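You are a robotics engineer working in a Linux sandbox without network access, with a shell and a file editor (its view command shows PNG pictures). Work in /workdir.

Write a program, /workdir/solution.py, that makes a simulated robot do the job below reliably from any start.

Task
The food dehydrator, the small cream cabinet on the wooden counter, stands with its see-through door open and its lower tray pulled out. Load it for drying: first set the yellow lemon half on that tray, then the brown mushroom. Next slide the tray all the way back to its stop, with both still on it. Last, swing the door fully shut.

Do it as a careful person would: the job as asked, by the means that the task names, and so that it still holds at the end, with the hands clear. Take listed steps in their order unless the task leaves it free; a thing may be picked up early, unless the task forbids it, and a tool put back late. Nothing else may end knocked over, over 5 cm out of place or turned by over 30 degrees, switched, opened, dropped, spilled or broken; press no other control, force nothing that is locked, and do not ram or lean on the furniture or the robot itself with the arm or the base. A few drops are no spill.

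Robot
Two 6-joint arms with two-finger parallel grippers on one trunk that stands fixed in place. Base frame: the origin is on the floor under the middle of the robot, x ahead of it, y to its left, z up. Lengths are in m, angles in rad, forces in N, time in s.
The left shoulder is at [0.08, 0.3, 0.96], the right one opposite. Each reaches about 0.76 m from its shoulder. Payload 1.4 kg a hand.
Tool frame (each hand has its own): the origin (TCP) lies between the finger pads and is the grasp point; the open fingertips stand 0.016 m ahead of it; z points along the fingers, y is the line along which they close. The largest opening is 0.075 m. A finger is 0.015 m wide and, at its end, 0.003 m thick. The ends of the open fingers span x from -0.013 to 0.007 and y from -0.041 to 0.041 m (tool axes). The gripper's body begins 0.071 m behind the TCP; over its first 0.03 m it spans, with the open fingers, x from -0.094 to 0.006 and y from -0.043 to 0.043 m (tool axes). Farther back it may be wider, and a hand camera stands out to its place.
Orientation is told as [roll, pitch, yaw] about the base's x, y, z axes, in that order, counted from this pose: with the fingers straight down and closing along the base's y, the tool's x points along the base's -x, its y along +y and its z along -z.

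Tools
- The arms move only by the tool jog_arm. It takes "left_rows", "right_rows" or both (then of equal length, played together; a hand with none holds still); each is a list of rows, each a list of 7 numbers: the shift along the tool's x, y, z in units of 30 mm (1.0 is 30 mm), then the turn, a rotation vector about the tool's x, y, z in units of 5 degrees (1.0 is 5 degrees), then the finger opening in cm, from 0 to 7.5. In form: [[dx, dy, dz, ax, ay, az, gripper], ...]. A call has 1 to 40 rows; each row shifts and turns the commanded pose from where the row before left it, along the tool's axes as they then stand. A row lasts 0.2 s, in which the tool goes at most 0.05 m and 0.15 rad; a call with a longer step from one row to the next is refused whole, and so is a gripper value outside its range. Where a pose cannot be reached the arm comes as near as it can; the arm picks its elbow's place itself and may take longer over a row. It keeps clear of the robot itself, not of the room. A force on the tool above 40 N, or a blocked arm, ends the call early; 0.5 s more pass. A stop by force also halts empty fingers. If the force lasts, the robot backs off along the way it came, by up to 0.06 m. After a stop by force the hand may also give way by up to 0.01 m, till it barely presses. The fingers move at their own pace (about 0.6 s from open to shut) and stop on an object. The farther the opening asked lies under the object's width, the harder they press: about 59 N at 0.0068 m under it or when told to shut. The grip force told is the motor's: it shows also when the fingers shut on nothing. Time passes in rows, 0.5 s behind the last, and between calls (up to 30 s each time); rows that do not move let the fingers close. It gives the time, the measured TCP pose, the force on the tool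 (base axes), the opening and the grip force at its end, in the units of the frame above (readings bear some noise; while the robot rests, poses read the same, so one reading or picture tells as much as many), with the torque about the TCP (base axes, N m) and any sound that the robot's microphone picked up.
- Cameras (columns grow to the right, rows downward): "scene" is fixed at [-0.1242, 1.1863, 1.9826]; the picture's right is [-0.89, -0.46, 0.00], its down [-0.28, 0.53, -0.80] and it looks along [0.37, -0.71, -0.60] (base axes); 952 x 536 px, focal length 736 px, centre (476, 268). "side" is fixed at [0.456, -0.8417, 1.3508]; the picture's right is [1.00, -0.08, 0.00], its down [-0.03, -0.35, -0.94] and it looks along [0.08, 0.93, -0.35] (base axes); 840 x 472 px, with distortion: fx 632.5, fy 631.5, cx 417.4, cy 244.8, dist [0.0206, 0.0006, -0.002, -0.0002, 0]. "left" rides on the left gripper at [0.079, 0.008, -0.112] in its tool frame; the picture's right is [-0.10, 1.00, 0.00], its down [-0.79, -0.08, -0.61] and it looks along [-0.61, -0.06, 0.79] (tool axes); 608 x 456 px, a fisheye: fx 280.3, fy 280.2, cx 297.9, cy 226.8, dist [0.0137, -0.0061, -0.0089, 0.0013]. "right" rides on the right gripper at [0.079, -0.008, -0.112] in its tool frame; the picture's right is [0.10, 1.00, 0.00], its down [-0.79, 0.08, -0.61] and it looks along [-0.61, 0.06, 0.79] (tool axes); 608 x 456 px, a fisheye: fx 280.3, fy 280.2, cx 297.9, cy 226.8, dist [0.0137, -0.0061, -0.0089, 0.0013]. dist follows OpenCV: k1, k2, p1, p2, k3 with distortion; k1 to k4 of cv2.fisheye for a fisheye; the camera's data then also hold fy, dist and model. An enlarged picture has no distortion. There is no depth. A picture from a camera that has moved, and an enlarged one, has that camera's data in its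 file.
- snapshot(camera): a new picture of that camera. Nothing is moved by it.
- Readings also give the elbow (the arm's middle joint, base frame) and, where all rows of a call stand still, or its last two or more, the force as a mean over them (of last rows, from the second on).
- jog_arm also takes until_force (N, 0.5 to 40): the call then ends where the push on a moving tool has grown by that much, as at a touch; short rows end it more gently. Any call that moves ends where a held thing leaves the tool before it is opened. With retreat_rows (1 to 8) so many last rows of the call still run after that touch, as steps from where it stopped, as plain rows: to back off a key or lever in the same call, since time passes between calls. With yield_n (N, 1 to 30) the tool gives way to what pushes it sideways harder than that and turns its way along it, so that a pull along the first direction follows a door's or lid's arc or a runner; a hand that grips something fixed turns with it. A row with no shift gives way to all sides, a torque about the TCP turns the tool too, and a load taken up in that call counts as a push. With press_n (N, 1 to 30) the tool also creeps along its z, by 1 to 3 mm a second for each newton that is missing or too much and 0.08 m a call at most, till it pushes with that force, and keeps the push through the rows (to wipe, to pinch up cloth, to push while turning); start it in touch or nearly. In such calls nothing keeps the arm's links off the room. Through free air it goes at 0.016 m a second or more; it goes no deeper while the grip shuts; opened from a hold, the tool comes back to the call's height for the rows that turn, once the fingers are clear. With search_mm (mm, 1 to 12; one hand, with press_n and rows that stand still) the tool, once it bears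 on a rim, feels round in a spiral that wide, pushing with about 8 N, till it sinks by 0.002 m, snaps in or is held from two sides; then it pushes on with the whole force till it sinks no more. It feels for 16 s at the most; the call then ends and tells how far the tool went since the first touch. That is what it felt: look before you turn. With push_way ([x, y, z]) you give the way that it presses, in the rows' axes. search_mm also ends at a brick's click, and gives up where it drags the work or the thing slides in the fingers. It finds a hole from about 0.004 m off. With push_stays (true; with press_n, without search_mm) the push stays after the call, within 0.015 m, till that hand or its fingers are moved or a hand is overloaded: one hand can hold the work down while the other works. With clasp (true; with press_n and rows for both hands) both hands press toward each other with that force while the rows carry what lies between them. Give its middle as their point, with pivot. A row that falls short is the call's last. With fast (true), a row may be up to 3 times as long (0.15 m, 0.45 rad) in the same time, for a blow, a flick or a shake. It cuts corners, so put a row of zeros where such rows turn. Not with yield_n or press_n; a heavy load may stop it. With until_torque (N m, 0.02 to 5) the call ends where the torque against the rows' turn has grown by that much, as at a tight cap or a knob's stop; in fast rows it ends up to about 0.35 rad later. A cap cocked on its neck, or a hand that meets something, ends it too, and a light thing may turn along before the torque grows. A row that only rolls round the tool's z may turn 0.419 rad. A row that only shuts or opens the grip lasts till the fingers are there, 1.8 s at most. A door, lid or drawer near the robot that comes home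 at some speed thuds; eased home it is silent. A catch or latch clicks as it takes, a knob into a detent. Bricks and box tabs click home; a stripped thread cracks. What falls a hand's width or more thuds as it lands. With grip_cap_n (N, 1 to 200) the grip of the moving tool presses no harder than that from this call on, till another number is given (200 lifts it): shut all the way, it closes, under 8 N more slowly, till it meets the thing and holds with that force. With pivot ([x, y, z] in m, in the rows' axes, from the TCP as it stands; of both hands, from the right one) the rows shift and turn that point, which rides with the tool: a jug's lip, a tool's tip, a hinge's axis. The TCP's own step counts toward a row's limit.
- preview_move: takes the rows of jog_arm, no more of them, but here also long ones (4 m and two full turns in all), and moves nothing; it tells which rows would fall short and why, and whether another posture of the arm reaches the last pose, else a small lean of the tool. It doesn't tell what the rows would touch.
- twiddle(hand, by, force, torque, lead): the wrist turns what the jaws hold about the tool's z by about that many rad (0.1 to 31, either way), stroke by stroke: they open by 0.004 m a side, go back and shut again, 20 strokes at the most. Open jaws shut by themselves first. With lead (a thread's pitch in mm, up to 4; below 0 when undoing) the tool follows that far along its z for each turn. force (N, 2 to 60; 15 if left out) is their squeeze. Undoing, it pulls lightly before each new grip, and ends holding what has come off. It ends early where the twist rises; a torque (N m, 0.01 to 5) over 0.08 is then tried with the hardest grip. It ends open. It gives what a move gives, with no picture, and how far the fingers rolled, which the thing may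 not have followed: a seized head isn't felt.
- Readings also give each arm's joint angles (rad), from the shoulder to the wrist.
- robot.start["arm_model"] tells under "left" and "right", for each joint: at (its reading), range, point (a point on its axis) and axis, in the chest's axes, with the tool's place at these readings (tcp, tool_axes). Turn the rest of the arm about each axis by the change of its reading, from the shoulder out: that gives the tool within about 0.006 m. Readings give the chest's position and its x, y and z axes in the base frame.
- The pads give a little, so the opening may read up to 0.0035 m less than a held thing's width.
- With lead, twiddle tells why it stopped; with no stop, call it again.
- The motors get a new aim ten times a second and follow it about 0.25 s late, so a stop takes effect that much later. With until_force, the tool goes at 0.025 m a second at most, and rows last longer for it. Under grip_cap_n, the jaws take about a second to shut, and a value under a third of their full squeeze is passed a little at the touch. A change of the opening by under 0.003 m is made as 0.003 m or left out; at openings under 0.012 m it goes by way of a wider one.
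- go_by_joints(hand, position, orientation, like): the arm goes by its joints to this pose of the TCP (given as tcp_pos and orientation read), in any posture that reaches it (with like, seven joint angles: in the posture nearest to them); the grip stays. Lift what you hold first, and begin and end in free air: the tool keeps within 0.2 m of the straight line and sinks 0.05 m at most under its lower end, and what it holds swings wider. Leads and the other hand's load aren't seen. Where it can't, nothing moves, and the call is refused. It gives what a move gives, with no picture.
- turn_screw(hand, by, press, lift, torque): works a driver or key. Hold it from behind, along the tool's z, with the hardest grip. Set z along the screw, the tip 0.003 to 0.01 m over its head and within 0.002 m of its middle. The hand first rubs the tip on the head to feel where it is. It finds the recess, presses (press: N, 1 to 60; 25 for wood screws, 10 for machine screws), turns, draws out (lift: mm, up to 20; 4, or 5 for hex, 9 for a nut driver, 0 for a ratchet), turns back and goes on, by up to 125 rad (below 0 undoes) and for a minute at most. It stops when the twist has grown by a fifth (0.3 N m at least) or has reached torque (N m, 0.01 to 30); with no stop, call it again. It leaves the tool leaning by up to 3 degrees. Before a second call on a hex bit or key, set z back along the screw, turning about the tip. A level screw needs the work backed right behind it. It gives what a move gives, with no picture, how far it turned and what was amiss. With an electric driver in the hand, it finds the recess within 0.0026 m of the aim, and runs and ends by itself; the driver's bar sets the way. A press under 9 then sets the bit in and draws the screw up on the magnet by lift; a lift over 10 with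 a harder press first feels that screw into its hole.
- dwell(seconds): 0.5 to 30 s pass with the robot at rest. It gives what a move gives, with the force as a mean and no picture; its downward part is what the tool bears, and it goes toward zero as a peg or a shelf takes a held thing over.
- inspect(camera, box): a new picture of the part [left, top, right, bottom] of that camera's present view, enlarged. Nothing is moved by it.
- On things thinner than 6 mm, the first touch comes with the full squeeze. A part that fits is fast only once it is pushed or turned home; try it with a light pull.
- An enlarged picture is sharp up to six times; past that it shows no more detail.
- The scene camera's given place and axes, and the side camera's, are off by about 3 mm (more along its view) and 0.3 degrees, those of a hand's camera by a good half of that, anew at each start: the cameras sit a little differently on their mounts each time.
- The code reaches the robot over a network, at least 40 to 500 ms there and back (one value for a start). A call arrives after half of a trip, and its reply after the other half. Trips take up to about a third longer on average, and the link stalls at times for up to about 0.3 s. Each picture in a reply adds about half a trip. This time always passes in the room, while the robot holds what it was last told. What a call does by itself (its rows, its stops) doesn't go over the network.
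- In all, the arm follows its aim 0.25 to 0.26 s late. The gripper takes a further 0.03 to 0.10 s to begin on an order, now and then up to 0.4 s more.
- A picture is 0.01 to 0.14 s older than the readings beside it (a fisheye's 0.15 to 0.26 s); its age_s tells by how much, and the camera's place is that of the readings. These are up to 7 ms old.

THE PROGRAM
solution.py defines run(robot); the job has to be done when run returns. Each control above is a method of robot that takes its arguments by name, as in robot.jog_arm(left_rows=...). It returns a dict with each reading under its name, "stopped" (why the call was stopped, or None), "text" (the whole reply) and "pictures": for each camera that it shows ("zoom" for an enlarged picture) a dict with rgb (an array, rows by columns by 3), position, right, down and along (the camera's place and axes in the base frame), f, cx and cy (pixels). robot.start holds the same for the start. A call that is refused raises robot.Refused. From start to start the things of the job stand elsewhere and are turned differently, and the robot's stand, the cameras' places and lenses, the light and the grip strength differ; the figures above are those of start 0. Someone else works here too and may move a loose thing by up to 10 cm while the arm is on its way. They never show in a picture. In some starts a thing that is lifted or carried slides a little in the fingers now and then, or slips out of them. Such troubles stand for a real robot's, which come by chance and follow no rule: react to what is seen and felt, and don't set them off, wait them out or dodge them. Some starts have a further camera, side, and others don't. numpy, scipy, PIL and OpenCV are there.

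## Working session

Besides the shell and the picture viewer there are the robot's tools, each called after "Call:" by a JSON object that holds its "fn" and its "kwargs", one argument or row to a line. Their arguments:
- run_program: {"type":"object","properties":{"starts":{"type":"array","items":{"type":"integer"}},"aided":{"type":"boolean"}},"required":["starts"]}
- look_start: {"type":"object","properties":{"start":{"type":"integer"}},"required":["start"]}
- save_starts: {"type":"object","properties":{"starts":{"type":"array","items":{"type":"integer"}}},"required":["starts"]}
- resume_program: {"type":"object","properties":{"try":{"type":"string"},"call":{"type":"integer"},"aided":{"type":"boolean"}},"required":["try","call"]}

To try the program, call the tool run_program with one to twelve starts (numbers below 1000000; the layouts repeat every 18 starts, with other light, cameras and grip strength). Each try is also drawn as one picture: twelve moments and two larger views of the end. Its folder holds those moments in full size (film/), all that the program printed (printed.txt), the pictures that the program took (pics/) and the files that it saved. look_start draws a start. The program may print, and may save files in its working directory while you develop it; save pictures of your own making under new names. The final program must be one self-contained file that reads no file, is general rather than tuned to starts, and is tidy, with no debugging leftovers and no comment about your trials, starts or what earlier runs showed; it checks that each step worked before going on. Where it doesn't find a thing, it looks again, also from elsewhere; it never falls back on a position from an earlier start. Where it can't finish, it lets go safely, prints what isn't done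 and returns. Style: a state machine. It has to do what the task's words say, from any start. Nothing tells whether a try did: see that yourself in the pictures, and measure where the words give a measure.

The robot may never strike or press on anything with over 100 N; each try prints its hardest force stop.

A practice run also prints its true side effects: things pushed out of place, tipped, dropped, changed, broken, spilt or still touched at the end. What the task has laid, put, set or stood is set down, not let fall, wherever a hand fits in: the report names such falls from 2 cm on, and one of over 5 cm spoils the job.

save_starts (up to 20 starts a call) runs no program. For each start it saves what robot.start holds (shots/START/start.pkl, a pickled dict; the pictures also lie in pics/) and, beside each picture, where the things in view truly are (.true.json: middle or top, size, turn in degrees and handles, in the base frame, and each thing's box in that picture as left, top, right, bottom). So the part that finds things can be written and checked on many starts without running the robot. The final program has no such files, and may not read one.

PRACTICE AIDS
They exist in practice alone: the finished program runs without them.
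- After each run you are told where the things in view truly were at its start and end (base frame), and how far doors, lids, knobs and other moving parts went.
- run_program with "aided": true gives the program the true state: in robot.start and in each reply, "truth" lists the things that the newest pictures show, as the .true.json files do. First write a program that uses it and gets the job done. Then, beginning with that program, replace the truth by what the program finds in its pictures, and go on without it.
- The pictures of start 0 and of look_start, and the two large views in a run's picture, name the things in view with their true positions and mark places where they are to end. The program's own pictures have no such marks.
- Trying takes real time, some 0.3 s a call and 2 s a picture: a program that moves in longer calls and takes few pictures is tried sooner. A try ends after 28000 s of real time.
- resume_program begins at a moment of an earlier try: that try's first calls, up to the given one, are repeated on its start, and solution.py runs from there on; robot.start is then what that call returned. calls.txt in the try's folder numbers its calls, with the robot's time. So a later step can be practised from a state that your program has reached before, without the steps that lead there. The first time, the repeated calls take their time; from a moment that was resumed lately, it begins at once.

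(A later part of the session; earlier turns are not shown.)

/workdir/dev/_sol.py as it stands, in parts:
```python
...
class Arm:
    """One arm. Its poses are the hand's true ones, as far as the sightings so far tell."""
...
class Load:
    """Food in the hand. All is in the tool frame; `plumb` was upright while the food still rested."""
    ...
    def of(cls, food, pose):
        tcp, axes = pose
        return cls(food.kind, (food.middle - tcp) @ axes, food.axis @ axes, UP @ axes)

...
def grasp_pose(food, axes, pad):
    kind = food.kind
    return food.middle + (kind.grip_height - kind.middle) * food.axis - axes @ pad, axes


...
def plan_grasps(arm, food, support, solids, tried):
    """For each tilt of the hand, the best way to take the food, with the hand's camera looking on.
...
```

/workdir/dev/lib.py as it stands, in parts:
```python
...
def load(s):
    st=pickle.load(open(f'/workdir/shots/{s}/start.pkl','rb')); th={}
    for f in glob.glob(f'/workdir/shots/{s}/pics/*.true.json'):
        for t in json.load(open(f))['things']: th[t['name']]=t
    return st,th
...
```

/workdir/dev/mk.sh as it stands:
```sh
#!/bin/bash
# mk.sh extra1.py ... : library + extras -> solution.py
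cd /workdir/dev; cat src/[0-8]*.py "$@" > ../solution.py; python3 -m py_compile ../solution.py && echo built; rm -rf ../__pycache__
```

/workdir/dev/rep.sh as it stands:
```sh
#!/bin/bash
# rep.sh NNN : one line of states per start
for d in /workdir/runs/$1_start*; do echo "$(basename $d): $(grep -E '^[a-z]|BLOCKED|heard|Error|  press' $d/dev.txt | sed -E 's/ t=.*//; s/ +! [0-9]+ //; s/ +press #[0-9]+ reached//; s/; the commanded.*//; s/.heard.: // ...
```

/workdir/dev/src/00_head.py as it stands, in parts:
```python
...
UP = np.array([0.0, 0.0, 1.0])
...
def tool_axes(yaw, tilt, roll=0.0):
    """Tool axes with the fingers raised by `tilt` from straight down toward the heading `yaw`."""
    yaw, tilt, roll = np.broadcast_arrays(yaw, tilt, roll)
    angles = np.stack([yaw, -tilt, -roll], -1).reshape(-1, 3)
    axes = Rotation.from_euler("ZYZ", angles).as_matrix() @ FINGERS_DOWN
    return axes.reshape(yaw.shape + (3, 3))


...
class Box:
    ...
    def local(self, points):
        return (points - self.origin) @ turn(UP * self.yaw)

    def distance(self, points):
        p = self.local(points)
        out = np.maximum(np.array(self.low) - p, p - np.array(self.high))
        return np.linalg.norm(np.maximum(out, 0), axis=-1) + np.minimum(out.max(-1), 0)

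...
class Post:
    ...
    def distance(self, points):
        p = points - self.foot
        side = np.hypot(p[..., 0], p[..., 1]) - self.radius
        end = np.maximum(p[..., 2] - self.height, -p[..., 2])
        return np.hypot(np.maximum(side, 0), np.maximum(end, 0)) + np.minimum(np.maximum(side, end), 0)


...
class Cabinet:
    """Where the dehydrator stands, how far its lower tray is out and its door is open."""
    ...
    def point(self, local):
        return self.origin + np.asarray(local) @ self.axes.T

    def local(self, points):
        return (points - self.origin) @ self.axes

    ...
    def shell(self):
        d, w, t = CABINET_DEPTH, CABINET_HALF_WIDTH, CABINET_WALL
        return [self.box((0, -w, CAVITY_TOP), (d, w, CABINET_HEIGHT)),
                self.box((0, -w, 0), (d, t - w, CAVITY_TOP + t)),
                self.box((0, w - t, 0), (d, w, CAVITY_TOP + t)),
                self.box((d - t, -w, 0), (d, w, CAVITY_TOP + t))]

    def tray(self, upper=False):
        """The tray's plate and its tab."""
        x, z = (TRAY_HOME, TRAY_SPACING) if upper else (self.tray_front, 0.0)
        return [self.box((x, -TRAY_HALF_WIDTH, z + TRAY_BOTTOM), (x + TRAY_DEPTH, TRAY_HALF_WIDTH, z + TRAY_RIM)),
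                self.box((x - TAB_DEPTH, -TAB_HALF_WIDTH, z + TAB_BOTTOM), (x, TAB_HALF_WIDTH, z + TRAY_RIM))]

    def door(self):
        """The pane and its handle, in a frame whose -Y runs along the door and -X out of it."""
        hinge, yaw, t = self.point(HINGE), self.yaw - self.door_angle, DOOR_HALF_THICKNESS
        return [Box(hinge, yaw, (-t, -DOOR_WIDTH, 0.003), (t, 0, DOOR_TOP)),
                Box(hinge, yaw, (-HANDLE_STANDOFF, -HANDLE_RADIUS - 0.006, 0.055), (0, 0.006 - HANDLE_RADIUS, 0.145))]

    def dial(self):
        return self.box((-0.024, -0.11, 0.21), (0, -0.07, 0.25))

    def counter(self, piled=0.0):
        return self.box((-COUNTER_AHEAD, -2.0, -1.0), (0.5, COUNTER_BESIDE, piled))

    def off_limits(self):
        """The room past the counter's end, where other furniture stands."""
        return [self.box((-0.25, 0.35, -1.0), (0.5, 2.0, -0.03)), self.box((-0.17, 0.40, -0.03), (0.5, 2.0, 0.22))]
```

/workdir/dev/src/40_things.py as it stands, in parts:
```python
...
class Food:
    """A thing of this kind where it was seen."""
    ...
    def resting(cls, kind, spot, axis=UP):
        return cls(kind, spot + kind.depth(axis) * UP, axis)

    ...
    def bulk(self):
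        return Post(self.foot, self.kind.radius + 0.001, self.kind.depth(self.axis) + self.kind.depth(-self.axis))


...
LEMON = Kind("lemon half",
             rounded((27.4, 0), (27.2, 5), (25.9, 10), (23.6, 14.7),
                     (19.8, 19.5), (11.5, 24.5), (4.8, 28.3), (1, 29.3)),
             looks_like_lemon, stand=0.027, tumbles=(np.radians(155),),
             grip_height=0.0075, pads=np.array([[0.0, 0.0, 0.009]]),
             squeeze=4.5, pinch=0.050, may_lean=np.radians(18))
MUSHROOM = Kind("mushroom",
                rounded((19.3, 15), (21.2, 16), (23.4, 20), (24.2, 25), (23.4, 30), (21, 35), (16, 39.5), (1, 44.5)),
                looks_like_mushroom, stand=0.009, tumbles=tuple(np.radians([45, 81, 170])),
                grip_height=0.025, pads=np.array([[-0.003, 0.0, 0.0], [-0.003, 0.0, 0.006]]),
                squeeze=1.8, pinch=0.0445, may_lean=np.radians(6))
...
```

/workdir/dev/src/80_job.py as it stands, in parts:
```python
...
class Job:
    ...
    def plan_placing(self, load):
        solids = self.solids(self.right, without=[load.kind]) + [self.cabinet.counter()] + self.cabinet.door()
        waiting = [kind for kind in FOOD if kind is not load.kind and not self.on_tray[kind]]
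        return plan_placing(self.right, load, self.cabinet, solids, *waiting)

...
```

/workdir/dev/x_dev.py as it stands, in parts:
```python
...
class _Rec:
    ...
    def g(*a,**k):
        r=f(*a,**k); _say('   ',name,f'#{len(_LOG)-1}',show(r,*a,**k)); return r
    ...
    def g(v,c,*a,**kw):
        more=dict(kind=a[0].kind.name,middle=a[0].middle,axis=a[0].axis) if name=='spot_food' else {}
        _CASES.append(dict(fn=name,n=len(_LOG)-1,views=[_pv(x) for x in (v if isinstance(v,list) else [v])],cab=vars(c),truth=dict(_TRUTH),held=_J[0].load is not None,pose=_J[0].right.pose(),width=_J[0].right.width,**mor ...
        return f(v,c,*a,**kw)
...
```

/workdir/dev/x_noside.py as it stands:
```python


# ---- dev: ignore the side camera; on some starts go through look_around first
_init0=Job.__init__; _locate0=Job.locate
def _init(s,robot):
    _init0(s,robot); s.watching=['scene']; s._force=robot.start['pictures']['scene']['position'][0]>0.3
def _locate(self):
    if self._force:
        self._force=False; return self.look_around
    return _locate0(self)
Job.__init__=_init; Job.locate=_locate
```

```bash
cd /workdir/dev; cat > t_map.py <<'EOF'
from lib import *
class R: pass
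st,th=load(0); r=R(); r.start=st; arm=Arm(r,'right',dict(st))
k={'L':LEMON,'M':MUSHROOM}[sys.argv[1]]
for o in eval(sys.argv[2]):
    T=Cabinet(np.array([*o,.9]),0,.16,np.radians(108))
    fixed=T.shell()+T.tray(True)+[T.dial()]+T.off_limits()+T.tray()+T.door()
    Y=eval(sys.argv[3]); print(o,k.name,Y)
    for x in eval(sys.argv[4]):
        row=[]
        for y in Y:
            f=Food.resting(k,T.point([x/1000,y/1000,0]))
            if k is MUSHROOM and T.tray()[0].distance(f.middle+.015*UP)<.022: row.append('   .'); continue
            row.append(f'{1000*max(g.merit for g in plan_grasps(arm,f,T.counter(),fixed,[])):4.0f}')
        print(f'{x:5d}',''.join(row),flush=True)
EOF
(python t_map.py L "[(.72,-.02),(.67,.03)]" "[-20,-60,-100,-120,-140,-160,-180]" "[-30,-60,-90,-110,-125,-140,-160]" > /tmp/l.txt &
python t_map.py M "[(.72,-.02),(.77,-.02)]" "[-60,-100,-140,-152,-170,-190]" "[-30,-60,-90,-125,-162,-180]" > /tmp/m.txt; wait); cat /tmp/l.txt /tmp/m.txt
```

```text
(0.72, -0.02) lemon half [-20, -60, -100, -120, -140, -160, -180]
  -30  -14 -13 -11  -6  -1   9  23
  -60  -11  -9  -8  -5   1  16  24
  -90   -8  -8  -3  -1   6  23  24
 -110   -5  -5   3  12  16  24  24
 -125   -1  -1  14  19  24  24  24
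 -140    6   6  17  22  24  24  24
 -160   22  20  24  24  24  24  24
(0.67, 0.03) lemon half [-20, -60, -100, -120, -140, -160, -180]
  -30  -12  -9  -8  -5   4  19  24
  -60   -8  -8  -6  -1   9  23  24
  -90   -8  -8  -3  -0  15  24  24
 -110   -5  -5   3  12  21  24  24
 -125   -1  -1  14  19  24  24  24
 -140    6   6  17  22  24  24  24
 -160   22  21  24  24  24  24  24
(0.72, -0.02) mushroom [-60, -100, -140, -152, -170, -190]
  -30    .   .   .   6  19  24
  -60    .   .   .   9  23  24
  -90    .   .   .  14  24  24
 -125    .   .   .  24  24  24
 -162   17  24  24  24  24  24
 -180   24  24  24  24  24  24
(0.77, -0.02) mushroom [-60, -100, -140, -152, -170, -190]
  -30    .   .   .  -1   8  12
  -60    .   .   .   4  16  24
  -90    .   .   .   8  23  24
 -125    .   .   .  21  24  24
 -162   18  24  24  24  24  24
 -180   24  24  24  24  24  24
```

```bash
cd /workdir/dev; python - <<'EOF'
import glob,re,numpy as np
for f in sorted(glob.glob('/workdir/runs/0[12]*_start*/dev.txt')):
    last={}; took=False; out=[]
    for l in open(f):
        if l.startswith('take'): last={}
        m=re.search(r'find_food #\d+ (\w+)[^\[]*\[([^\]]*)\].*score ([\d.]+)',l)
        if m and float(m[3])>.5:
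            p=np.array(m[2].split(),float)
            if p[2]>40: continue
            if m[1] in last and np.linalg.norm(p-last[m[1]])>15: out.append(f'{m[1]} {last[m[1]][:2].round()}->{p[:2].round()}')
            last[m[1]]=p
    if out: print(f.split('/')[-2],out)
EOF
```

```text
014_start17 ['lemon [ -82. -258.]->[ -24. -185.]']
015_start15 ['lemon [ -37. -199.]->[   6. -233.]']
016_start30 ['lemon [-165. -324.]->[-112. -398.]']
022_start109 ['lemon [ -71. -156.]->[-107. -243.]']
022_start110 ['lemon [ -73. -348.]->[ -45. -418.]']
023_start113 ['lemon [-103. -209.]->[-113. -158.]']
023_start124 ['lemon [-175. -218.]->[-172. -308.]']
025_start126 ['lemon [-131. -163.]->[-122. -250.]']
```

```bash
cd /workdir/dev; cat > t_short.py <<'EOF'
from lib import *
class R: pass
st,th=load(0); r=R(); r.start=st; arm=Arm(r,'right',dict(st))
def ang(R): return np.degrees([np.arctan2(R[1,2],R[0,2]),np.arccos(-R[2,2])]).round()
for o in [(.67,-.02),(.67,.08),(.72,-.07),(.72,.03),(.72,.13),(.77,-.02)]:
  for tr in (.125,.09,.075):
    T=Cabinet(np.array([*o,.9]),0,tr,np.radians(108))
    fixed=T.shell()+T.tray(True)+[T.dial(),T.counter()]+T.off_limits()+T.door(); out=f'{o} {tr}'
    for k,nxt in((LEMON,MUSHROOM),(MUSHROOM,None)):
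        s=Food.resting(k,np.zeros(3)); L=Load.of(s,grasp_pose(s,tool_axes(0.,np.radians(57)),k.pads[0]))
        try: p=plan_placing(arm,L,T,fixed,nxt)
        except Exception as e: out+=' EXC'; break
        fixed=fixed+[Food.resting(k,p.spot).bulk()]; out+=f' | {(T.local(p.spot)[:2]*1000).round()} {ang(p.axes)} m{p.merit*1000:.0f}'
    print(out,flush=True)
EOF
python t_short.py
```

```text
(0.67, -0.02) 0.125 | [-44.  28.] [29. 57.] m23 | [-44. -65.] [ 9. 57.] m23
(0.67, -0.02) 0.09 | [-26.  47.] [ 5. 66.] m11 | [-26. -47.] [-2. 60.] m16
(0.67, -0.02) 0.075 | [-11.  65.] [18. 66.] m1 | [-11.  -9.] [12. 57.] m6
(0.67, 0.08) 0.125 | [-27.   9.] [34. 66.] m17 | [-61. -65.] [30. 57.] m21
(0.67, 0.08) 0.09 | [-26.  -9.] [20. 66.] m2 | [-26. -84.] [27. 57.] m4
(0.67, 0.08) 0.075 | [-11.  -9.] [20. 66.] m-9 | [-11. -84.] [14. 63.] m-2
(0.72, -0.07) 0.125 | [-44.  28.] [23. 57.] m22 | [-44. -65.] [15. 57.] m24
(0.72, -0.07) 0.09 | [-26.   9.] [ 9. 66.] m5 | [-26. -65.] [ 3. 57.] m6
(0.72, -0.07) 0.075 | [-11.  -9.] [ 7. 66.] m-5 | [-11. -84.] [13. 63.] m-1
(0.72, 0.03) 0.125 | [-44.   9.] [29. 66.] m13 | [-61. -65.] [36. 57.] m15
(0.72, 0.03) 0.09 | [-26. -47.] [12. 66.] m-22 | [-26. -84.] [21. 57.] m-23
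(0.72, 0.03) 0.075 | [-11. -65.] [10. 66.] m-41 | [-11. -65.] [22. 63.] m-24
(0.72, 0.13) 0.125 | [-61. -65.] [19. 66.] m-37 | [-61. -84.] [30. 60.] m-23
(0.72, 0.13) 0.09 | [-26. -84.] [29. 75.] m-80 | [-26. -84.] [29. 63.] m-54
(0.72, 0.13) 0.075 | [-11. -84.] [28. 75.] m-98 | [-11. -84.] [28. 63.] m-74
(0.77, -0.02) 0.125 | [-61. -47.] [ 8. 66.] m-19 | [-61. -47.] [20. 60.] m-19
(0.77, -0.02) 0.09 | [-26. -65.] [17. 66.] m-66 | [-26. -84.] [16. 63.] m-37
(0.77, -0.02) 0.075 | [-11. -84.] [16. 75.] m-86 | [-11. -84.] [16. 63.] m-59
```

```bash
cd /workdir/dev; timeout 500 python smoke.py 014_start1 | tail -3; sed -i "s/s._force=robot.start\['pictures'\]\['scene'\]\['position'\]\[0\]>0.3/s._force=False/" x_noside.py; ./mk.sh x_dev.py x_noside.py
```

```text
check_door -> swing_door 1.2s 360 MB
Not done: tray slid in, door shut
give_up -> None 0.0s 360 MB
built
```

Call:
{"fn": "run_program", "kwargs": {
  "starts": [144,145,147,148,149,152,155,159,160]
}}

```text
start 144: the program ran to its end; ended at 211 s after 98 calls; force stops 0; side effects: none; picture: runs/026_start144/film.png
truly, at the start (base frame, m): lemon half middle [0.588, -0.134, 0.915], turned -30.0 degrees; lower dehydrator tray mesh top [0.69, 0.03, 0.943], turned -90.0 degrees; mushroom middle [0.684, -0.282, 0.922], turned -33.0 degrees; lower dehydrator tray middle [0.687, 0.03, 0.943], slid to 0.16 (shut 0.0, open 0.17); dehydrator door middle [0.576, 0.211, 1.0], turned to 108.0 degrees (shut 0.0, open 110.0); empty ginger ale can middle [0.6, -0.396, 0.944], turned -90.0 degrees; tumble dryer start button middle [0.501, 0.415, 0.76], slid to -0.0 (shut 0.0, open 0.002); empty lemonade can middle [0.61, -0.481, 0.944], turned -90.0 degrees; rechargeable battery middle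 [0.68, -0.611, 0.907], turned -90.0 degrees; tumble dryer program dial middle [0.493, 0.675, 0.776], turned to 0.0 degrees (shut 0.0, open 315.0)
truly, at the end (base frame, m): lemon half middle [0.802, 0.046, 0.959], turned -31.0 degrees; mushroom middle [0.78, -0.052, 0.966], turned -10.0 degrees; lower dehydrator tray middle [0.847, 0.03, 0.943], slid to 0.0 (shut 0.0, open 0.17); dehydrator door middle [0.715, 0.025, 1.0], turned to 0.0 degrees (shut 0.0, open 110.0); dehydrator dial middle [0.709, -0.06, 1.13], turned to 0.0 degrees (shut 0.0, open 180.0); empty ginger ale can middle [0.6, -0.396, 0.944], turned -90.0 degrees; tumble dryer start button middle [0.501, 0.415, 0.76], slid to -0.0 (shut 0.0, open 0.002); tumble dryer power button middle [0.501, 0.52, 0.76], slid to -0.0 (shut 0.0, open 0.002); food dehydrator middle [0.85, 0.03, 1.03], turned -90.0 degrees; empty lemonade can middle [0.61, -0.481, 0.944], turned -90.0 degrees
truly, parts that move: lower dehydrator tray slides from 0 (shut) to 170 (open) mm: 160 at the start, -0 to 160 on the way, 0 at the end; dehydrator door turns from 0 (shut) to 110 (open) degrees: 108 at the start, -0 to 108 on the way, 0 at the end; tumble dryer start button slides from 0 (shut) to 2 (open) mm: -0 at the start, -0 to -0 on the way, -0 at the end; tumble dryer program dial turns from 0 (shut) to 315 (open) degrees: 0 at the start, 0 to 0 on the way, 0 at the end; dehydrator dial turns from 0 (shut) to 180 (open) degrees: 0 at the start, 0 to 0 on the way, 0 at the end; tumble dryer power button slides from 0 (shut) to 2 (open) mm: -0 at the start, -0 to -0 on the way, -0 at the end; upper dehydrator tray slides from 0 (shut) to 170 (open) mm: 0 at the start, 0 to 0 on the way, 0 at the end; clothes peg jaw turns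 from 0 (shut) to 14 (open) degrees: -0 at the start, -0 to -0 on the way, -0 at the end

start 145: the program ran to its end; ended at 360 s after 141 calls; force stops 0; side effects: mushroom broken; picture: runs/026_start145/film.png
truly, at the start (base frame, m): lemon half middle [0.698, -0.176, 0.915], turned 33.0 degrees; lower dehydrator tray mesh top [0.74, -0.02, 0.943], turned -90.0 degrees; mushroom middle [0.59, -0.198, 0.922], turned 121.0 degrees; lower dehydrator tray middle [0.737, -0.02, 0.943], slid to 0.16 (shut 0.0, open 0.17); dehydrator door middle [0.626, 0.161, 1.0], turned to 108.0 degrees (shut 0.0, open 110.0); tumble dryer start button middle [0.551, 0.365, 0.76], slid to -0.0 (shut 0.0, open 0.002); tumble dryer power button middle [0.551, 0.47, 0.76], slid to -0.0 (shut 0.0, open 0.002); empty ginger ale can middle [0.65, -0.343, 0.944], turned -90.0 degrees; empty lemonade can middle [0.66, -0.428, 0.944], turned -90.0 degrees; tumble dryer program dial middle [0.543, 0.625, 0.776], turned to 0.0 degrees (shut 0.0, open 315.0); rechargeable battery middle [0.73, -0.558, 0.907], turned -90.0 degrees
truly, at the end (base frame, m): lemon half middle [0.833, 0.01, 0.959], turned 20.0 degrees; mushroom middle [0.819, -0.088, 0.966], turned 142.0 degrees; lower dehydrator tray middle [0.897, -0.02, 0.943], slid to 0.0 (shut 0.0, open 0.17); dehydrator door middle [0.764, -0.025, 1.0], turned to 0.0 degrees (shut 0.0, open 110.0); empty ginger ale can middle [0.65, -0.343, 0.944], turned -90.0 degrees; dehydrator dial middle [0.759, -0.11, 1.13], turned to 0.0 degrees (shut 0.0, open 180.0); empty lemonade can middle [0.66, -0.428, 0.944], turned -90.0 degrees; tumble dryer start button middle [0.551, 0.365, 0.76], slid to -0.0 (shut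 0.0, open 0.002); upper dehydrator tray middle [0.897, -0.02, 1.018], slid to 0.0 (shut 0.0, open 0.17); food dehydrator middle [0.9, -0.02, 1.03], turned -90.0 degrees; tumble dryer power button middle [0.551, 0.47, 0.76], slid to -0.0 (shut 0.0, open 0.002)
truly, parts that move: lower dehydrator tray slides from 0 (shut) to 170 (open) mm: 160 at the start, -0 to 160 on the way, 0 at the end; dehydrator door turns from 0 (shut) to 110 (open) degrees: 108 at the start, 0 to 108 on the way, 0 at the end; tumble dryer start button slides from 0 (shut) to 2 (open) mm: -0 at the start, -0 to -0 on the way, -0 at the end; tumble dryer power button slides from 0 (shut) to 2 (open) mm: -0 at the start, -0 to -0 on the way, -0 at the end; tumble dryer program dial turns from 0 (shut) to 315 (open) degrees: 0 at the start, 0 to 0 on the way, 0 at the end; dehydrator dial turns from 0 (shut) to 180 (open) degrees: 0 at the start, 0 to 0 on the way, 0 at the end; upper dehydrator tray slides from 0 (shut) to 170 (open) mm: 0 at the start, 0 to 0 on the way, 0 at the end; clothes peg jaw turns from 0 (shut) to 14 (open) degrees: -0 at the start, -0 to -0 on the way, -0 at the end
the right arm: stopped in row 6 (right hand): the held thing left the tool; the commanded pose is now the measured one

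start 147: the program ran to its end; ended at 217 s after 93 calls; force stops 0; side effects: none; picture: runs/026_start147/film.png
truly, at the start (base frame, m): lemon half middle [0.551, -0.16, 0.915], turned -25.0 degrees; lower dehydrator tray mesh top [0.69, -0.02, 0.943], turned -90.0 degrees; mushroom middle [0.526, -0.287, 0.922], turned 159.0 degrees; lower dehydrator tray middle [0.687, -0.02, 0.943], slid to 0.16 (shut 0.0, open 0.17); dehydrator door middle [0.576, 0.161, 1.0], turned to 108.0 degrees (shut 0.0, open 110.0); tumble dryer start button middle [0.501, 0.365, 0.76], slid to -0.0 (shut 0.0, open 0.002); empty ginger ale can middle [0.6, -0.347, 0.944], turned -90.0 degrees; tumble dryer power button middle [0.501, 0.47, 0.76], slid to -0.0 (shut 0.0, open 0.002); empty lemonade can middle [0.61, -0.432, 0.944], turned -90.0 degrees; tumble dryer program dial middle [0.493, 0.625, 0.776], turned to 0.0 degrees (shut 0.0, open 315.0); rechargeable battery middle [0.68, -0.562, 0.907], turned -90.0 degrees; rechargeable battery middle [0.692, -0.602, 0.907], turned -81.0 degrees; dehydrator dial middle [0.709, -0.11, 1.13], turned to 0.0 degrees (shut 0.0, open 180.0); rechargeable battery middle [0.68, -0.642, 0.907], turned -72.0 degrees
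truly, at the end (base frame, m): lemon half middle [0.818, 0.031, 0.959], turned -11.0 degrees; mushroom middle [0.812, -0.069, 0.966], turned -180.0 degrees; lower dehydrator tray middle [0.847, -0.02, 0.943], slid to 0.0 (shut 0.0, open 0.17); dehydrator door middle [0.715, -0.025, 1.0], turned to 0.0 degrees (shut 0.0, open 110.0); empty ginger ale can middle [0.6, -0.347, 0.944], turned -90.0 degrees; dehydrator dial middle [0.709, -0.11, 1.13], turned to 0.0 degrees (shut 0.0, open 180.0); empty lemonade can middle [0.61, -0.432, 0.944], turned -90.0 degrees; tumble dryer start button middle [0.501, 0.365, 0.76], slid to -0.0 (shut 0.0, open 0.002); upper dehydrator tray middle [0.847, -0.02, 1.018], slid to 0.0 (shut 0.0, open 0.17); food dehydrator middle [0.85, -0.02, 1.03], turned -90.0 degrees; tumble dryer power button middle [0.501, 0.47, 0.76], slid to -0.0 (shut 0.0, open 0.002)
truly, parts that move: lower dehydrator tray slides from 0 (shut) to 170 (open) mm: 160 at the start, -0 to 160 on the way, 0 at the end; dehydrator door turns from 0 (shut) to 110 (open) degrees: 108 at the start, -0 to 108 on the way, 0 at the end; tumble dryer start button slides from 0 (shut) to 2 (open) mm: -0 at the start, -0 to -0 on the way, -0 at the end; tumble dryer power button slides from 0 (shut) to 2 (open) mm: -0 at the start, -0 to -0 on the way, -0 at the end; tumble dryer program dial turns from 0 (shut) to 315 (open) degrees: 0 at the start, 0 to 0 on the way, 0 at the end; dehydrator dial turns from 0 (shut) to 180 (open) degrees: 0 at the start, 0 to 0 on the way, 0 at the end; upper dehydrator tray slides from 0 (shut) to 170 (open) mm: 0 at the start, 0 to 0 on the way, 0 at the end; clothes peg jaw turns from 0 (shut) to 14 (open) degrees: -0 at the start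, -0 to -0 on the way, -0 at the end

start 148: the program ran to its end; ended at 295 s after 124 calls; force stops 0; side effects: none; picture: runs/026_start148/film.png
truly, at the start (base frame, m): lemon half middle [0.58, -0.27, 0.915], turned -115.0 degrees; lower dehydrator tray mesh top [0.69, 0.03, 0.943], turned -90.0 degrees; mushroom middle [0.684, -0.286, 0.922], turned -48.0 degrees; lower dehydrator tray middle [0.687, 0.03, 0.943], slid to 0.16 (shut 0.0, open 0.17); dehydrator door middle [0.576, 0.211, 1.0], turned to 108.0 degrees (shut 0.0, open 110.0); tumble dryer start button middle [0.501, 0.415, 0.76], slid to -0.0 (shut 0.0, open 0.002); empty ginger ale can middle [0.6, -0.47, 0.944], turned -90.0 degrees; tumble dryer power button middle [0.501, 0.52, 0.76], slid to -0.0 (shut 0.0, open 0.002); empty lemonade can middle [0.61, -0.555, 0.944], turned -90.0 degrees; tumble dryer program dial middle [0.493, 0.675, 0.776], turned to 0.0 degrees (shut 0.0, open 315.0)
truly, at the end (base frame, m): lemon half middle [0.798, 0.038, 0.959], turned -86.0 degrees; mushroom middle [0.781, -0.054, 0.966], turned -25.0 degrees; lower dehydrator tray middle [0.847, 0.03, 0.943], slid to 0.0 (shut 0.0, open 0.17); dehydrator door middle [0.715, 0.025, 1.0], turned to 0.0 degrees (shut 0.0, open 110.0); dehydrator dial middle [0.709, -0.06, 1.13], turned to 0.0 degrees (shut 0.0, open 180.0); tumble dryer start button middle [0.501, 0.415, 0.76], slid to -0.0 (shut 0.0, open 0.002); empty ginger ale can middle [0.6, -0.47, 0.944], turned -90.0 degrees; upper dehydrator tray middle [0.847, 0.03, 1.018], slid to 0.0 (shut 0.0, open 0.17); tumble dryer power button middle [0.501, 0.52, 0.76], slid to -0.0 (shut 0.0, open 0.002); food dehydrator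 middle [0.85, 0.03, 1.03], turned -90.0 degrees
truly, parts that move: lower dehydrator tray slides from 0 (shut) to 170 (open) mm: 160 at the start, -0 to 160 on the way, 0 at the end; dehydrator door turns from 0 (shut) to 110 (open) degrees: 108 at the start, -0 to 108 on the way, 0 at the end; tumble dryer start button slides from 0 (shut) to 2 (open) mm: -0 at the start, -0 to -0 on the way, -0 at the end; tumble dryer power button slides from 0 (shut) to 2 (open) mm: -0 at the start, -0 to -0 on the way, -0 at the end; tumble dryer program dial turns from 0 (shut) to 315 (open) degrees: 0 at the start, 0 to 0 on the way, 0 at the end; dehydrator dial turns from 0 (shut) to 180 (open) degrees: 0 at the start, 0 to 0 on the way, 0 at the end; upper dehydrator tray slides from 0 (shut) to 170 (open) mm: 0 at the start, 0 to 0 on the way, 0 at the end; clothes peg jaw turns from 0 (shut) to 14 (open) degrees: -0 at the start, -0 to -0 on the way, -0 at the end
the right arm: stopped in row 12 (right hand): the held thing left the tool; the commanded pose is now the measured one

start 149: the program ran to its end; ended at 216 s after 91 calls; force stops 0; side effects: mushroom broken; picture: runs/026_start149/film.png
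truly, at the start (base frame, m): lemon half middle [0.616, -0.079, 0.915], turned 55.0 degrees; lower dehydrator tray mesh top [0.69, 0.13, 0.943], turned -90.0 degrees; mushroom middle [0.568, -0.248, 0.922], turned 50.0 degrees; lower dehydrator tray middle [0.687, 0.13, 0.943], slid to 0.16 (shut 0.0, open 0.17); dehydrator door middle [0.576, 0.311, 1.0], turned to 108.0 degrees (shut 0.0, open 110.0); empty ginger ale can middle [0.6, -0.335, 0.944], turned -90.0 degrees; empty lemonade can middle [0.61, -0.42, 0.944], turned -90.0 degrees; tumble dryer start button middle [0.501, 0.515, 0.76], slid to -0.0 (shut 0.0, open 0.002); rechargeable battery middle [0.68, -0.55, 0.907], turned -90.0 degrees; tumble dryer power button middle [0.501, 0.62, 0.76], slid to -0.0 (shut 0.0, open 0.002); rechargeable battery middle [0.692, -0.59, 0.907], turned -81.0 degrees; rechargeable battery middle [0.68, -0.63, 0.907], turned -72.0 degrees
truly, at the end (base frame, m): lemon half middle [0.78, 0.118, 0.959], turned 71.0 degrees; mushroom middle [0.774, 0.041, 0.966], turned 96.0 degrees; lower dehydrator tray middle [0.847, 0.13, 0.943], slid to 0.0 (shut 0.0, open 0.17); dehydrator door middle [0.714, 0.125, 1.0], turned to 0.0 degrees (shut 0.0, open 110.0); dehydrator dial middle [0.709, 0.04, 1.13], turned to 0.0 degrees (shut 0.0, open 180.0); tumble dryer start button middle [0.501, 0.515, 0.76], slid to -0.0 (shut 0.0, open 0.002); empty ginger ale can middle [0.6, -0.335, 0.944], turned -90.0 degrees; upper dehydrator tray middle [0.847, 0.13, 1.018], slid to 0.0 (shut 0.0, open 0.17); tumble dryer power button middle [0.501, 0.62, 0.76], slid to -0.0 (shut 0.0, open 0.002); food dehydrator middle [0.85, 0.13, 1.03], turned -90.0 degrees
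truly, parts that move: lower dehydrator tray slides from 0 (shut) to 170 (open) mm: 160 at the start, -0 to 160 on the way, 0 at the end; dehydrator door turns from 0 (shut) to 110 (open) degrees: 108 at the start, 0 to 108 on the way, 0 at the end; tumble dryer start button slides from 0 (shut) to 2 (open) mm: -0 at the start, -0 to -0 on the way, -0 at the end; tumble dryer power button slides from 0 (shut) to 2 (open) mm: -0 at the start, -0 to -0 on the way, -0 at the end; dehydrator dial turns from 0 (shut) to 180 (open) degrees: 0 at the start, 0 to 0 on the way, 0 at the end; upper dehydrator tray slides from 0 (shut) to 170 (open) mm: 0 at the start, 0 to 0 on the way, 0 at the end; charger switch turns from -7 (shut) to 7 (open) degrees: -7 at the start, -7 to -7 on the way, -7 at the end; left charger contact slides from 0 (shut) to 7 (open) mm: -0 at the start, -0 to -0 on the way, -0 at the end
the right arm: stopped in row 3 (right hand): the held thing left the tool; the commanded pose is now the measured one

start 152: the program ran to its end; ended at 236 s after 106 calls; force stops 0; side effects: none; picture: runs/026_start152/film.png
truly, at the start (base frame, m): lemon half middle [0.58, -0.085, 0.915], turned -12.0 degrees; lower dehydrator tray mesh top [0.69, -0.02, 0.943], turned -90.0 degrees; mushroom middle [0.531, -0.296, 0.922], turned -106.0 degrees; lower dehydrator tray middle [0.687, -0.02, 0.943], slid to 0.16 (shut 0.0, open 0.17); dehydrator door middle [0.576, 0.161, 1.0], turned to 108.0 degrees (shut 0.0, open 110.0); tumble dryer start button middle [0.501, 0.365, 0.76], slid to -0.0 (shut 0.0, open 0.002); empty ginger ale can middle [0.545, -0.385, 0.944], turned -90.0 degrees; tumble dryer power button middle [0.501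, 0.47, 0.76], slid to -0.0 (shut 0.0, open 0.002); empty lemonade can middle [0.555, -0.47, 0.944], turned -90.0 degrees; tumble dryer program dial middle [0.493, 0.625, 0.776], turned to 0.0 degrees (shut 0.0, open 315.0); rechargeable battery middle [0.625, -0.6, 0.907], turned -90.0 degrees; rechargeable battery middle [0.637, -0.64, 0.907], turned -81.0 degrees; rechargeable battery middle [0.625, -0.68, 0.907], turned -72.0 degrees; dehydrator dial middle [0.709, -0.11, 1.13], turned to 0.0 degrees (shut 0.0, open 180.0)
truly, at the end (base frame, m): lemon half middle [0.8, 0.028, 0.959], turned 11.0 degrees; mushroom middle [0.802, -0.073, 0.966], turned -84.0 degrees; lower dehydrator tray middle [0.847, -0.02, 0.943], slid to 0.0 (shut 0.0, open 0.17); dehydrator door middle [0.714, -0.025, 1.0], turned to 0.0 degrees (shut 0.0, open 110.0); empty ginger ale can middle [0.545, -0.385, 0.944], turned -90.0 degrees; dehydrator dial middle [0.709, -0.11, 1.13], turned to 0.0 degrees (shut 0.0, open 180.0); empty lemonade can middle [0.555, -0.47, 0.944], turned -90.0 degrees; tumble dryer start button middle [0.501, 0.365, 0.76], slid to -0.0 (shut 0.0, open 0.002); upper dehydrator tray middle [0.847, -0.02, 1.018], slid to 0.0 (shut 0.0, open 0.17); tumble dryer power button middle [0.501, 0.47, 0.76], slid to -0.0 (shut 0.0, open 0.002); food dehydrator middle [0.85, -0.02, 1.03], turned -90.0 degrees
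truly, parts that move: lower dehydrator tray slides from 0 (shut) to 170 (open) mm: 160 at the start, -0 to 160 on the way, 0 at the end; dehydrator door turns from 0 (shut) to 110 (open) degrees: 108 at the start, 0 to 108 on the way, 0 at the end; tumble dryer start button slides from 0 (shut) to 2 (open) mm: -0 at the start, -0 to -0 on the way, -0 at the end; tumble dryer power button slides from 0 (shut) to 2 (open) mm: -0 at the start, -0 to -0 on the way, -0 at the end; tumble dryer program dial turns from 0 (shut) to 315 (open) degrees: 0 at the start, 0 to 0 on the way, 0 at the end; dehydrator dial turns from 0 (shut) to 180 (open) degrees: 0 at the start, 0 to 0 on the way, 0 at the end; upper dehydrator tray slides from 0 (shut) to 170 (open) mm: 0 at the start, 0 to 0 on the way, 0 at the end; clothes peg jaw turns from 0 (shut) to 14 (open) degrees: -0 at the start, -0 to -0 on the way, -0 at the end

start 155: the program ran to its end; ended at 535 s after 212 calls; force stops 0; side effects: none; picture: runs/026_start155/film.png
truly, at the start (base frame, m): lemon half middle [0.5, -0.08, 0.915], turned 65.0 degrees; lower dehydrator tray mesh top [0.64, -0.02, 0.943], turned -90.0 degrees; mushroom middle [0.587, -0.176, 0.922], turned 76.0 degrees; lower dehydrator tray middle [0.637, -0.02, 0.943], slid to 0.16 (shut 0.0, open 0.17); dehydrator door middle [0.526, 0.161, 1.0], turned to 108.0 degrees (shut 0.0, open 110.0); tumble dryer start button middle [0.451, 0.365, 0.76], slid to -0.0 (shut 0.0, open 0.002); empty ginger ale can middle [0.55, -0.279, 0.944], turned -90.0 degrees; empty lemonade can middle [0.56, -0.364, 0.944], turned -90.0 degrees; tumble dryer power button middle [0.451, 0.47, 0.76], slid to -0.0 (shut 0.0, open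 0.002); rechargeable battery middle [0.63, -0.494, 0.907], turned -90.0 degrees; rechargeable battery middle [0.642, -0.534, 0.907], turned -81.0 degrees; tumble dryer program dial middle [0.443, 0.625, 0.776], turned to 0.0 degrees (shut 0.0, open 315.0); rechargeable battery middle [0.63, -0.574, 0.907], turned -72.0 degrees; rechargeable battery middle [0.642, -0.614, 0.907], turned -63.0 degrees; dehydrator dial middle [0.659, -0.11, 1.13], turned to 0.0 degrees (shut 0.0, open 180.0); empty tonic can middle [0.54, -0.694, 0.944], turned 0.0 degrees
truly, at the end (base frame, m): lemon half middle [0.764, 0.028, 0.959], turned 61.0 degrees; mushroom middle [0.769, -0.081, 0.964], turned 45.0 degrees; lower dehydrator tray middle [0.797, -0.02, 0.943], slid to 0.0 (shut 0.0, open 0.17); dehydrator door middle [0.665, -0.025, 1.0], turned to 0.0 degrees (shut 0.0, open 110.0); empty ginger ale can middle [0.55, -0.279, 0.944], turned -90.0 degrees; dehydrator dial middle [0.659, -0.11, 1.13], turned to 0.0 degrees (shut 0.0, open 180.0); empty lemonade can middle [0.56, -0.364, 0.944], turned -90.0 degrees; tumble dryer start button middle [0.451, 0.365, 0.76], slid to -0.0 (shut 0.0, open 0.002); upper dehydrator tray middle [0.797, -0.02, 1.018], slid to 0.0 (shut 0.0, open 0.17); food dehydrator middle [0.8, -0.02, 1.03], turned -90.0 degrees; tumble dryer power button middle [0.451, 0.47, 0.76], slid to -0.0 (shut 0.0, open 0.002)
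truly, parts that move: lower dehydrator tray slides from 0 (shut) to 170 (open) mm: 160 at the start, -0 to 160 on the way, 0 at the end; dehydrator door turns from 0 (shut) to 110 (open) degrees: 108 at the start, 0 to 108 on the way, 0 at the end; tumble dryer start button slides from 0 (shut) to 2 (open) mm: -0 at the start, -0 to -0 on the way, -0 at the end; tumble dryer power button slides from 0 (shut) to 2 (open) mm: -0 at the start, -0 to -0 on the way, -0 at the end; tumble dryer program dial turns from 0 (shut) to 315 (open) degrees: 0 at the start, 0 to 0 on the way, 0 at the end; dehydrator dial turns from 0 (shut) to 180 (open) degrees: 0 at the start, 0 to 0 on the way, 0 at the end; upper dehydrator tray slides from 0 (shut) to 170 (open) mm: 0 at the start, 0 to 0 on the way, 0 at the end; clothes peg jaw turns from 0 (shut) to 14 (open) degrees: -0 at the start, -0 to -0 on the way, -0 at the end
the right arm: stopped in row 7 (right hand): the held thing left the tool; the commanded pose is now the measured one

start 159: the program ran to its end; ended at 254 s after 111 calls; force stops 0; side effects: none; picture: runs/026_start159/film.png
truly, at the start (base frame, m): lemon half middle [0.683, -0.169, 0.915], turned -145.0 degrees; lower dehydrator tray mesh top [0.69, 0.03, 0.943], turned -90.0 degrees; mushroom middle [0.649, -0.305, 0.922], turned -5.0 degrees; lower dehydrator tray middle [0.687, 0.03, 0.943], slid to 0.16 (shut 0.0, open 0.17); dehydrator door middle [0.576, 0.211, 1.0], turned to 108.0 degrees (shut 0.0, open 110.0); empty ginger ale can middle [0.6, -0.387, 0.944], turned -90.0 degrees; tumble dryer start button middle [0.501, 0.415, 0.76], slid to -0.0 (shut 0.0, open 0.002); empty lemonade can middle [0.61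, -0.472, 0.944], turned -90.0 degrees; tumble dryer power button middle [0.501, 0.52, 0.76], slid to -0.0 (shut 0.0, open 0.002); rechargeable battery middle [0.68, -0.602, 0.907], turned -90.0 degrees; tumble dryer program dial middle [0.493, 0.675, 0.776], turned to 0.0 degrees (shut 0.0, open 315.0); rechargeable battery middle [0.692, -0.642, 0.907], turned -81.0 degrees
truly, at the end (base frame, m): lemon half middle [0.819, 0.06, 0.959], turned -132.0 degrees; mushroom middle [0.79, -0.046, 0.967], turned 75.0 degrees; lower dehydrator tray middle [0.847, 0.03, 0.943], slid to 0.0 (shut 0.0, open 0.17); dehydrator door middle [0.715, 0.025, 1.0], turned to 0.0 degrees (shut 0.0, open 110.0); dehydrator dial middle [0.709, -0.06, 1.13], turned to 0.0 degrees (shut 0.0, open 180.0); empty ginger ale can middle [0.6, -0.387, 0.944], turned -90.0 degrees; tumble dryer start button middle [0.501, 0.415, 0.76], slid to -0.0 (shut 0.0, open 0.002); upper dehydrator tray middle [0.847, 0.03, 1.018], slid to 0.0 (shut 0.0, open 0.17); tumble dryer power button middle [0.501, 0.52, 0.76], slid to -0.0 (shut 0.0, open 0.002); empty lemonade can middle [0.61, -0.472, 0.944], turned -90.0 degrees; food dehydrator middle [0.85, 0.03, 1.03], turned -90.0 degrees
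truly, parts that move: lower dehydrator tray slides from 0 (shut) to 170 (open) mm: 160 at the start, -0 to 160.1 on the way, 0 at the end; dehydrator door turns from 0 (shut) to 110 (open) degrees: 108 at the start, 0 to 108 on the way, 0 at the end; tumble dryer start button slides from 0 (shut) to 2 (open) mm: -0 at the start, -0 to -0 on the way, -0 at the end; tumble dryer power button slides from 0 (shut) to 2 (open) mm: -0 at the start, -0 to -0 on the way, -0 at the end; tumble dryer program dial turns from 0 (shut) to 315 (open) degrees: 0 at the start, 0 to 0 on the way, 0 at the end; dehydrator dial turns from 0 (shut) to 180 (open) degrees: 0 at the start, 0 to 0 on the way, 0 at the end; upper dehydrator tray slides from 0 (shut) to 170 (open) mm: 0 at the start, 0 to 0 on the way, 0 at the end; can crusher lever turns from 0 (shut) to 104 (open) degrees: -0 at the start, -0 to -0 on the way, -0 at the end

start 160: the program ran to its end; ended at 263 s after 109 calls; force stops 0; side effects: none; picture: runs/026_start160/film.png
truly, at the start (base frame, m): lemon half middle [0.594, -0.238, 0.915], turned -14.0 degrees; lower dehydrator tray mesh top [0.74, -0.02, 0.943], turned -90.0 degrees; mushroom middle [0.624, -0.394, 0.922], turned -92.0 degrees; lower dehydrator tray middle [0.737, -0.02, 0.943], slid to 0.16 (shut 0.0, open 0.17); dehydrator door middle [0.626, 0.161, 1.0], turned to 108.0 degrees (shut 0.0, open 110.0); tumble dryer start button middle [0.551, 0.365, 0.76], slid to -0.0 (shut 0.0, open 0.002); tumble dryer power button middle [0.551, 0.47, 0.76], slid to -0.0 (shut 0.0, open 0.002); empty ginger ale can middle [0.65, -0.522, 0.944], turned -90.0 degrees; tumble dryer program dial middle [0.543, 0.625, 0.776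], turned to 0.0 degrees (shut 0.0, open 315.0); empty lemonade can middle [0.66, -0.607, 0.944], turned -90.0 degrees
truly, at the end (base frame, m): lemon half middle [0.853, -0.025, 0.959], turned 13.0 degrees; mushroom middle [0.827, -0.106, 0.966], turned -52.0 degrees; lower dehydrator tray middle [0.897, -0.02, 0.943], slid to 0.0 (shut 0.0, open 0.17); dehydrator door middle [0.765, -0.025, 1.0], turned to 0.0 degrees (shut 0.0, open 110.0); dehydrator dial middle [0.759, -0.11, 1.13], turned to 0.0 degrees (shut 0.0, open 180.0); tumble dryer start button middle [0.551, 0.365, 0.76], slid to -0.0 (shut 0.0, open 0.002); upper dehydrator tray middle [0.897, -0.02, 1.018], slid to 0.0 (shut 0.0, open 0.17); empty ginger ale can middle [0.65, -0.522, 0.944], turned -90.0 degrees; tumble dryer power button middle [0.551, 0.47, 0.76], slid to -0.0 (shut 0.0, open 0.002); food dehydrator middle [0.9, -0.02, 1.03], turned -90.0 degrees
truly, parts that move: lower dehydrator tray slides from 0 (shut) to 170 (open) mm: 160 at the start, -0 to 160 on the way, 0 at the end; dehydrator door turns from 0 (shut) to 110 (open) degrees: 108 at the start, 0 to 108 on the way, 0 at the end; tumble dryer start button slides from 0 (shut) to 2 (open) mm: -0 at the start, -0 to -0 on the way, -0 at the end; tumble dryer power button slides from 0 (shut) to 2 (open) mm: -0 at the start, -0 to -0 on the way, -0 at the end; tumble dryer program dial turns from 0 (shut) to 315 (open) degrees: 0 at the start, 0 to 0 on the way, 0 at the end; dehydrator dial turns from 0 (shut) to 180 (open) degrees: 0 at the start, 0 to 0 on the way, 0 at the end; upper dehydrator tray slides from 0 (shut) to 170 (open) mm: 0 at the start, 0 to 0 on the way, 0 at the end; charger switch turns from -7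 (shut) to 7 (open) degrees: -7 at the start, -7 to -7 on the way, -7 at the end
the right arm: stopped in row 10 (right hand): the held thing left the tool; the commanded pose is now the measured one
```

```bash
cd /workdir/dev; ./rep.sh 026 | sed 's/BLOCKED the right arm: stopped in//g; s/(right hand): the held thing left the tool/SLIP/g'; cat > t_grip.py <<'EOF'
import sys,pickle,glob,numpy as np
for d in sys.argv[1:]:
    L=pickle.load(open(f'/workdir/runs/{d}/log.pkl','rb')); print(d); on=False
    for i,(n,k,r) in enumerate(L):
        if n!='jog_arm' or 'right_rows' not in k: continue
        g=k['right_rows'][-1][6]
        if 3<g<4.8 or on:
            print(' ',i,f"t{r['time']} rows {len(k['right_rows'])} g {k['right_rows'][0][6]:.2f}..{g:.2f} cap {k.get('grip_cap_n')} w {r['right_grip_width']*1000:.1f} f {r['right_gripper_force']} z {r['right_tcp_pos'][2]} F {r['right_wrist_force']}",(r['stopped'] or '')[:22],r.get('heard') or '')
        on=3<g<4.8
EOF
python t_grip.py 026_start145 026_start149
```

```text
026_start144: locate PICK PICK survey push_tray  1.7 locate survey swing_door {'click'}  7.8 check_door end 209.0 
026_start145: locate PICK survey approach close_in take     row 6 SLIP recover survey approach close_in PICK survey push_tray  -0.9 locate survey swing_door check_door swing_door {'click'}  6.0 check_door end 356.9 
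026_start147: locate PICK PICK survey push_tray {'thud'}  -3.7 locate survey swing_door check_door swing_door {'click'}  0.8 check_door end 215.3 
026_start148: locate survey approach close_in take carry     row 12 SLIP recover PICK PICK survey push_tray  3.1 locate survey swing_door {'click'}  5.6 check_door end 291.8 
026_start149: locate PICK PICK     row 3 SLIP recover survey push_tray  0.8 locate survey swing_door {'click'}  7.3 check_door end 214.3 
026_start152: locate PICK PICK survey push_tray {'thud'}  0.2 locate survey swing_door check_door swing_door {'click'}  7.4 check_door end 234.5 
026_start155: locate survey approach close_in take     row 7 SLIP recover PICK survey approach close_in PICK survey push_tray {'thud'}  -1.1 locate survey look_again locate survey look_again locate survey look_again locate survey push_tray  0.0 locate survey look_again locate survey look_again locate survey push_tray  -0.3 locate survey look_again locate survey look_again locate survey look_again locate survey swing_door {'click'}  13.1 check_door end 531.9 
026_start159: locate PICK PICK survey push_tray  -4.8 locate survey look_again locate survey look_again locate survey look_again locate survey swing_door {'click'}  9.6 check_door end 251.9 
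026_start160: locate survey approach close_in take     row 10 SLIP recover PICK PICK survey push_tray {'thud'}  -1.3 locate survey swing_door check_door swing_door {'click'}  5.0 check_door end 261.2 
026_start145
  47 t110.1 rows 14 g 7.45..4.45 cap 1.8 w 45.0 f 7.2 z 0.9301 F [-3.9, 0.3, -0.7]  
  48 t112.7 rows 10 g 4.45..4.45 cap None w 44.9 f 0.0 z 0.95 F [-0.4, -0.1, -0.6] stopped in row 6 (righ 
  49 t114.5 rows 4 g 4.45..4.45 cap None w 44.9 f 0.1 z 0.9607 F [-1.1, -0.3, -2.0]  
  50 t119.1 rows 9 g 4.45..4.45 cap None w 44.9 f 0.1 z 1.072 F [-0.9, 0.9, -2.6]  
  53 t129.2 rows 2 g 7.50..7.50 cap None w 74.8 f 0.0 z 1.0735 F [-0.6, 0.9, -1.5]  
  78 t186.0 rows 14 g 7.45..4.45 cap 1.8 w 43.8 f 0.0 z 0.9274 F [-2.0, 0.0, 0.4]  
  79 t188.0 rows 5 g 4.45..4.15 cap 1.8 w 41.3 f 2.0 z 0.9274 F [-1.1, 0.7, -0.1]  
  80 t190.9 rows 10 g 4.15..4.15 cap None w 41.3 f 1.6 z 0.9577 F [4.4, 0.4, -1.2]  
  82 t201.6 rows 21 g 4.15..4.15 cap None w 41.3 f 2.3 z 0.9983 F [-7.7, -2.6, -2.3]  
  84 t204.6 rows 4 g 4.15..4.15 cap None w 41.3 f 1.5 z 0.9832 F [4.2, 1.3, -0.2]  
  85 t206.2 rows 3 g 4.15..4.15 cap None w 41.3 f 1.9 z 0.9751 F [6.2, 2.8, 0.8]  
  86 t207.6 rows 2 g 4.15..4.15 cap None w 41.3 f 2.1 z 0.974 F [10.2, 3.4, 1.7]  
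  87 t209.2 rows 2 g 6.40..6.40 cap None w 64.2 f 0.0 z 0.9734 F [5.4, 2.0, -1.2]  
026_start149
  35 t84.0 rows 14 g 7.45..4.45 cap 1.8 w 45.2 f 5.7 z 0.9283 F [-3.0, -1.1, 0.1]  
  36 t86.7 rows 10 g 4.45..4.45 cap None w 45.2 f 6.0 z 0.9572 F [6.5, 0.9, 0.7]  
  38 t97.8 rows 31 g 4.45..4.45 cap None w 45.2 f 5.6 z 0.9978 F [0.4, 0.4, 0.6]  
  40 t100.5 rows 5 g 4.45..4.45 cap None w 45.2 f 6.3 z 0.9839 F [5.0, 2.3, 0.3]  
  41 t102.7 rows 3 g 4.45..4.45 cap None w 44.6 f 0.0 z 0.9749 F [0.0, 0.7, 0.0] stopped in row 3 (righ 
  42 t104.2 rows 4 g 4.45..4.45 cap None w 44.6 f 0.0 z 0.9883 F [-6.9, -4.3, -1.5]  
  43 t109.2 rows 13 g 4.45..4.45 cap None w 44.6 f 0.1 z 1.0754 F [3.9, 2.6, 3.4]  
  46 t117.3 rows 2 g 0.50..0.50 cap None w 5.0 f 0.0 z 1.0723 F [-1.1, -0.7, -1.1]  
```

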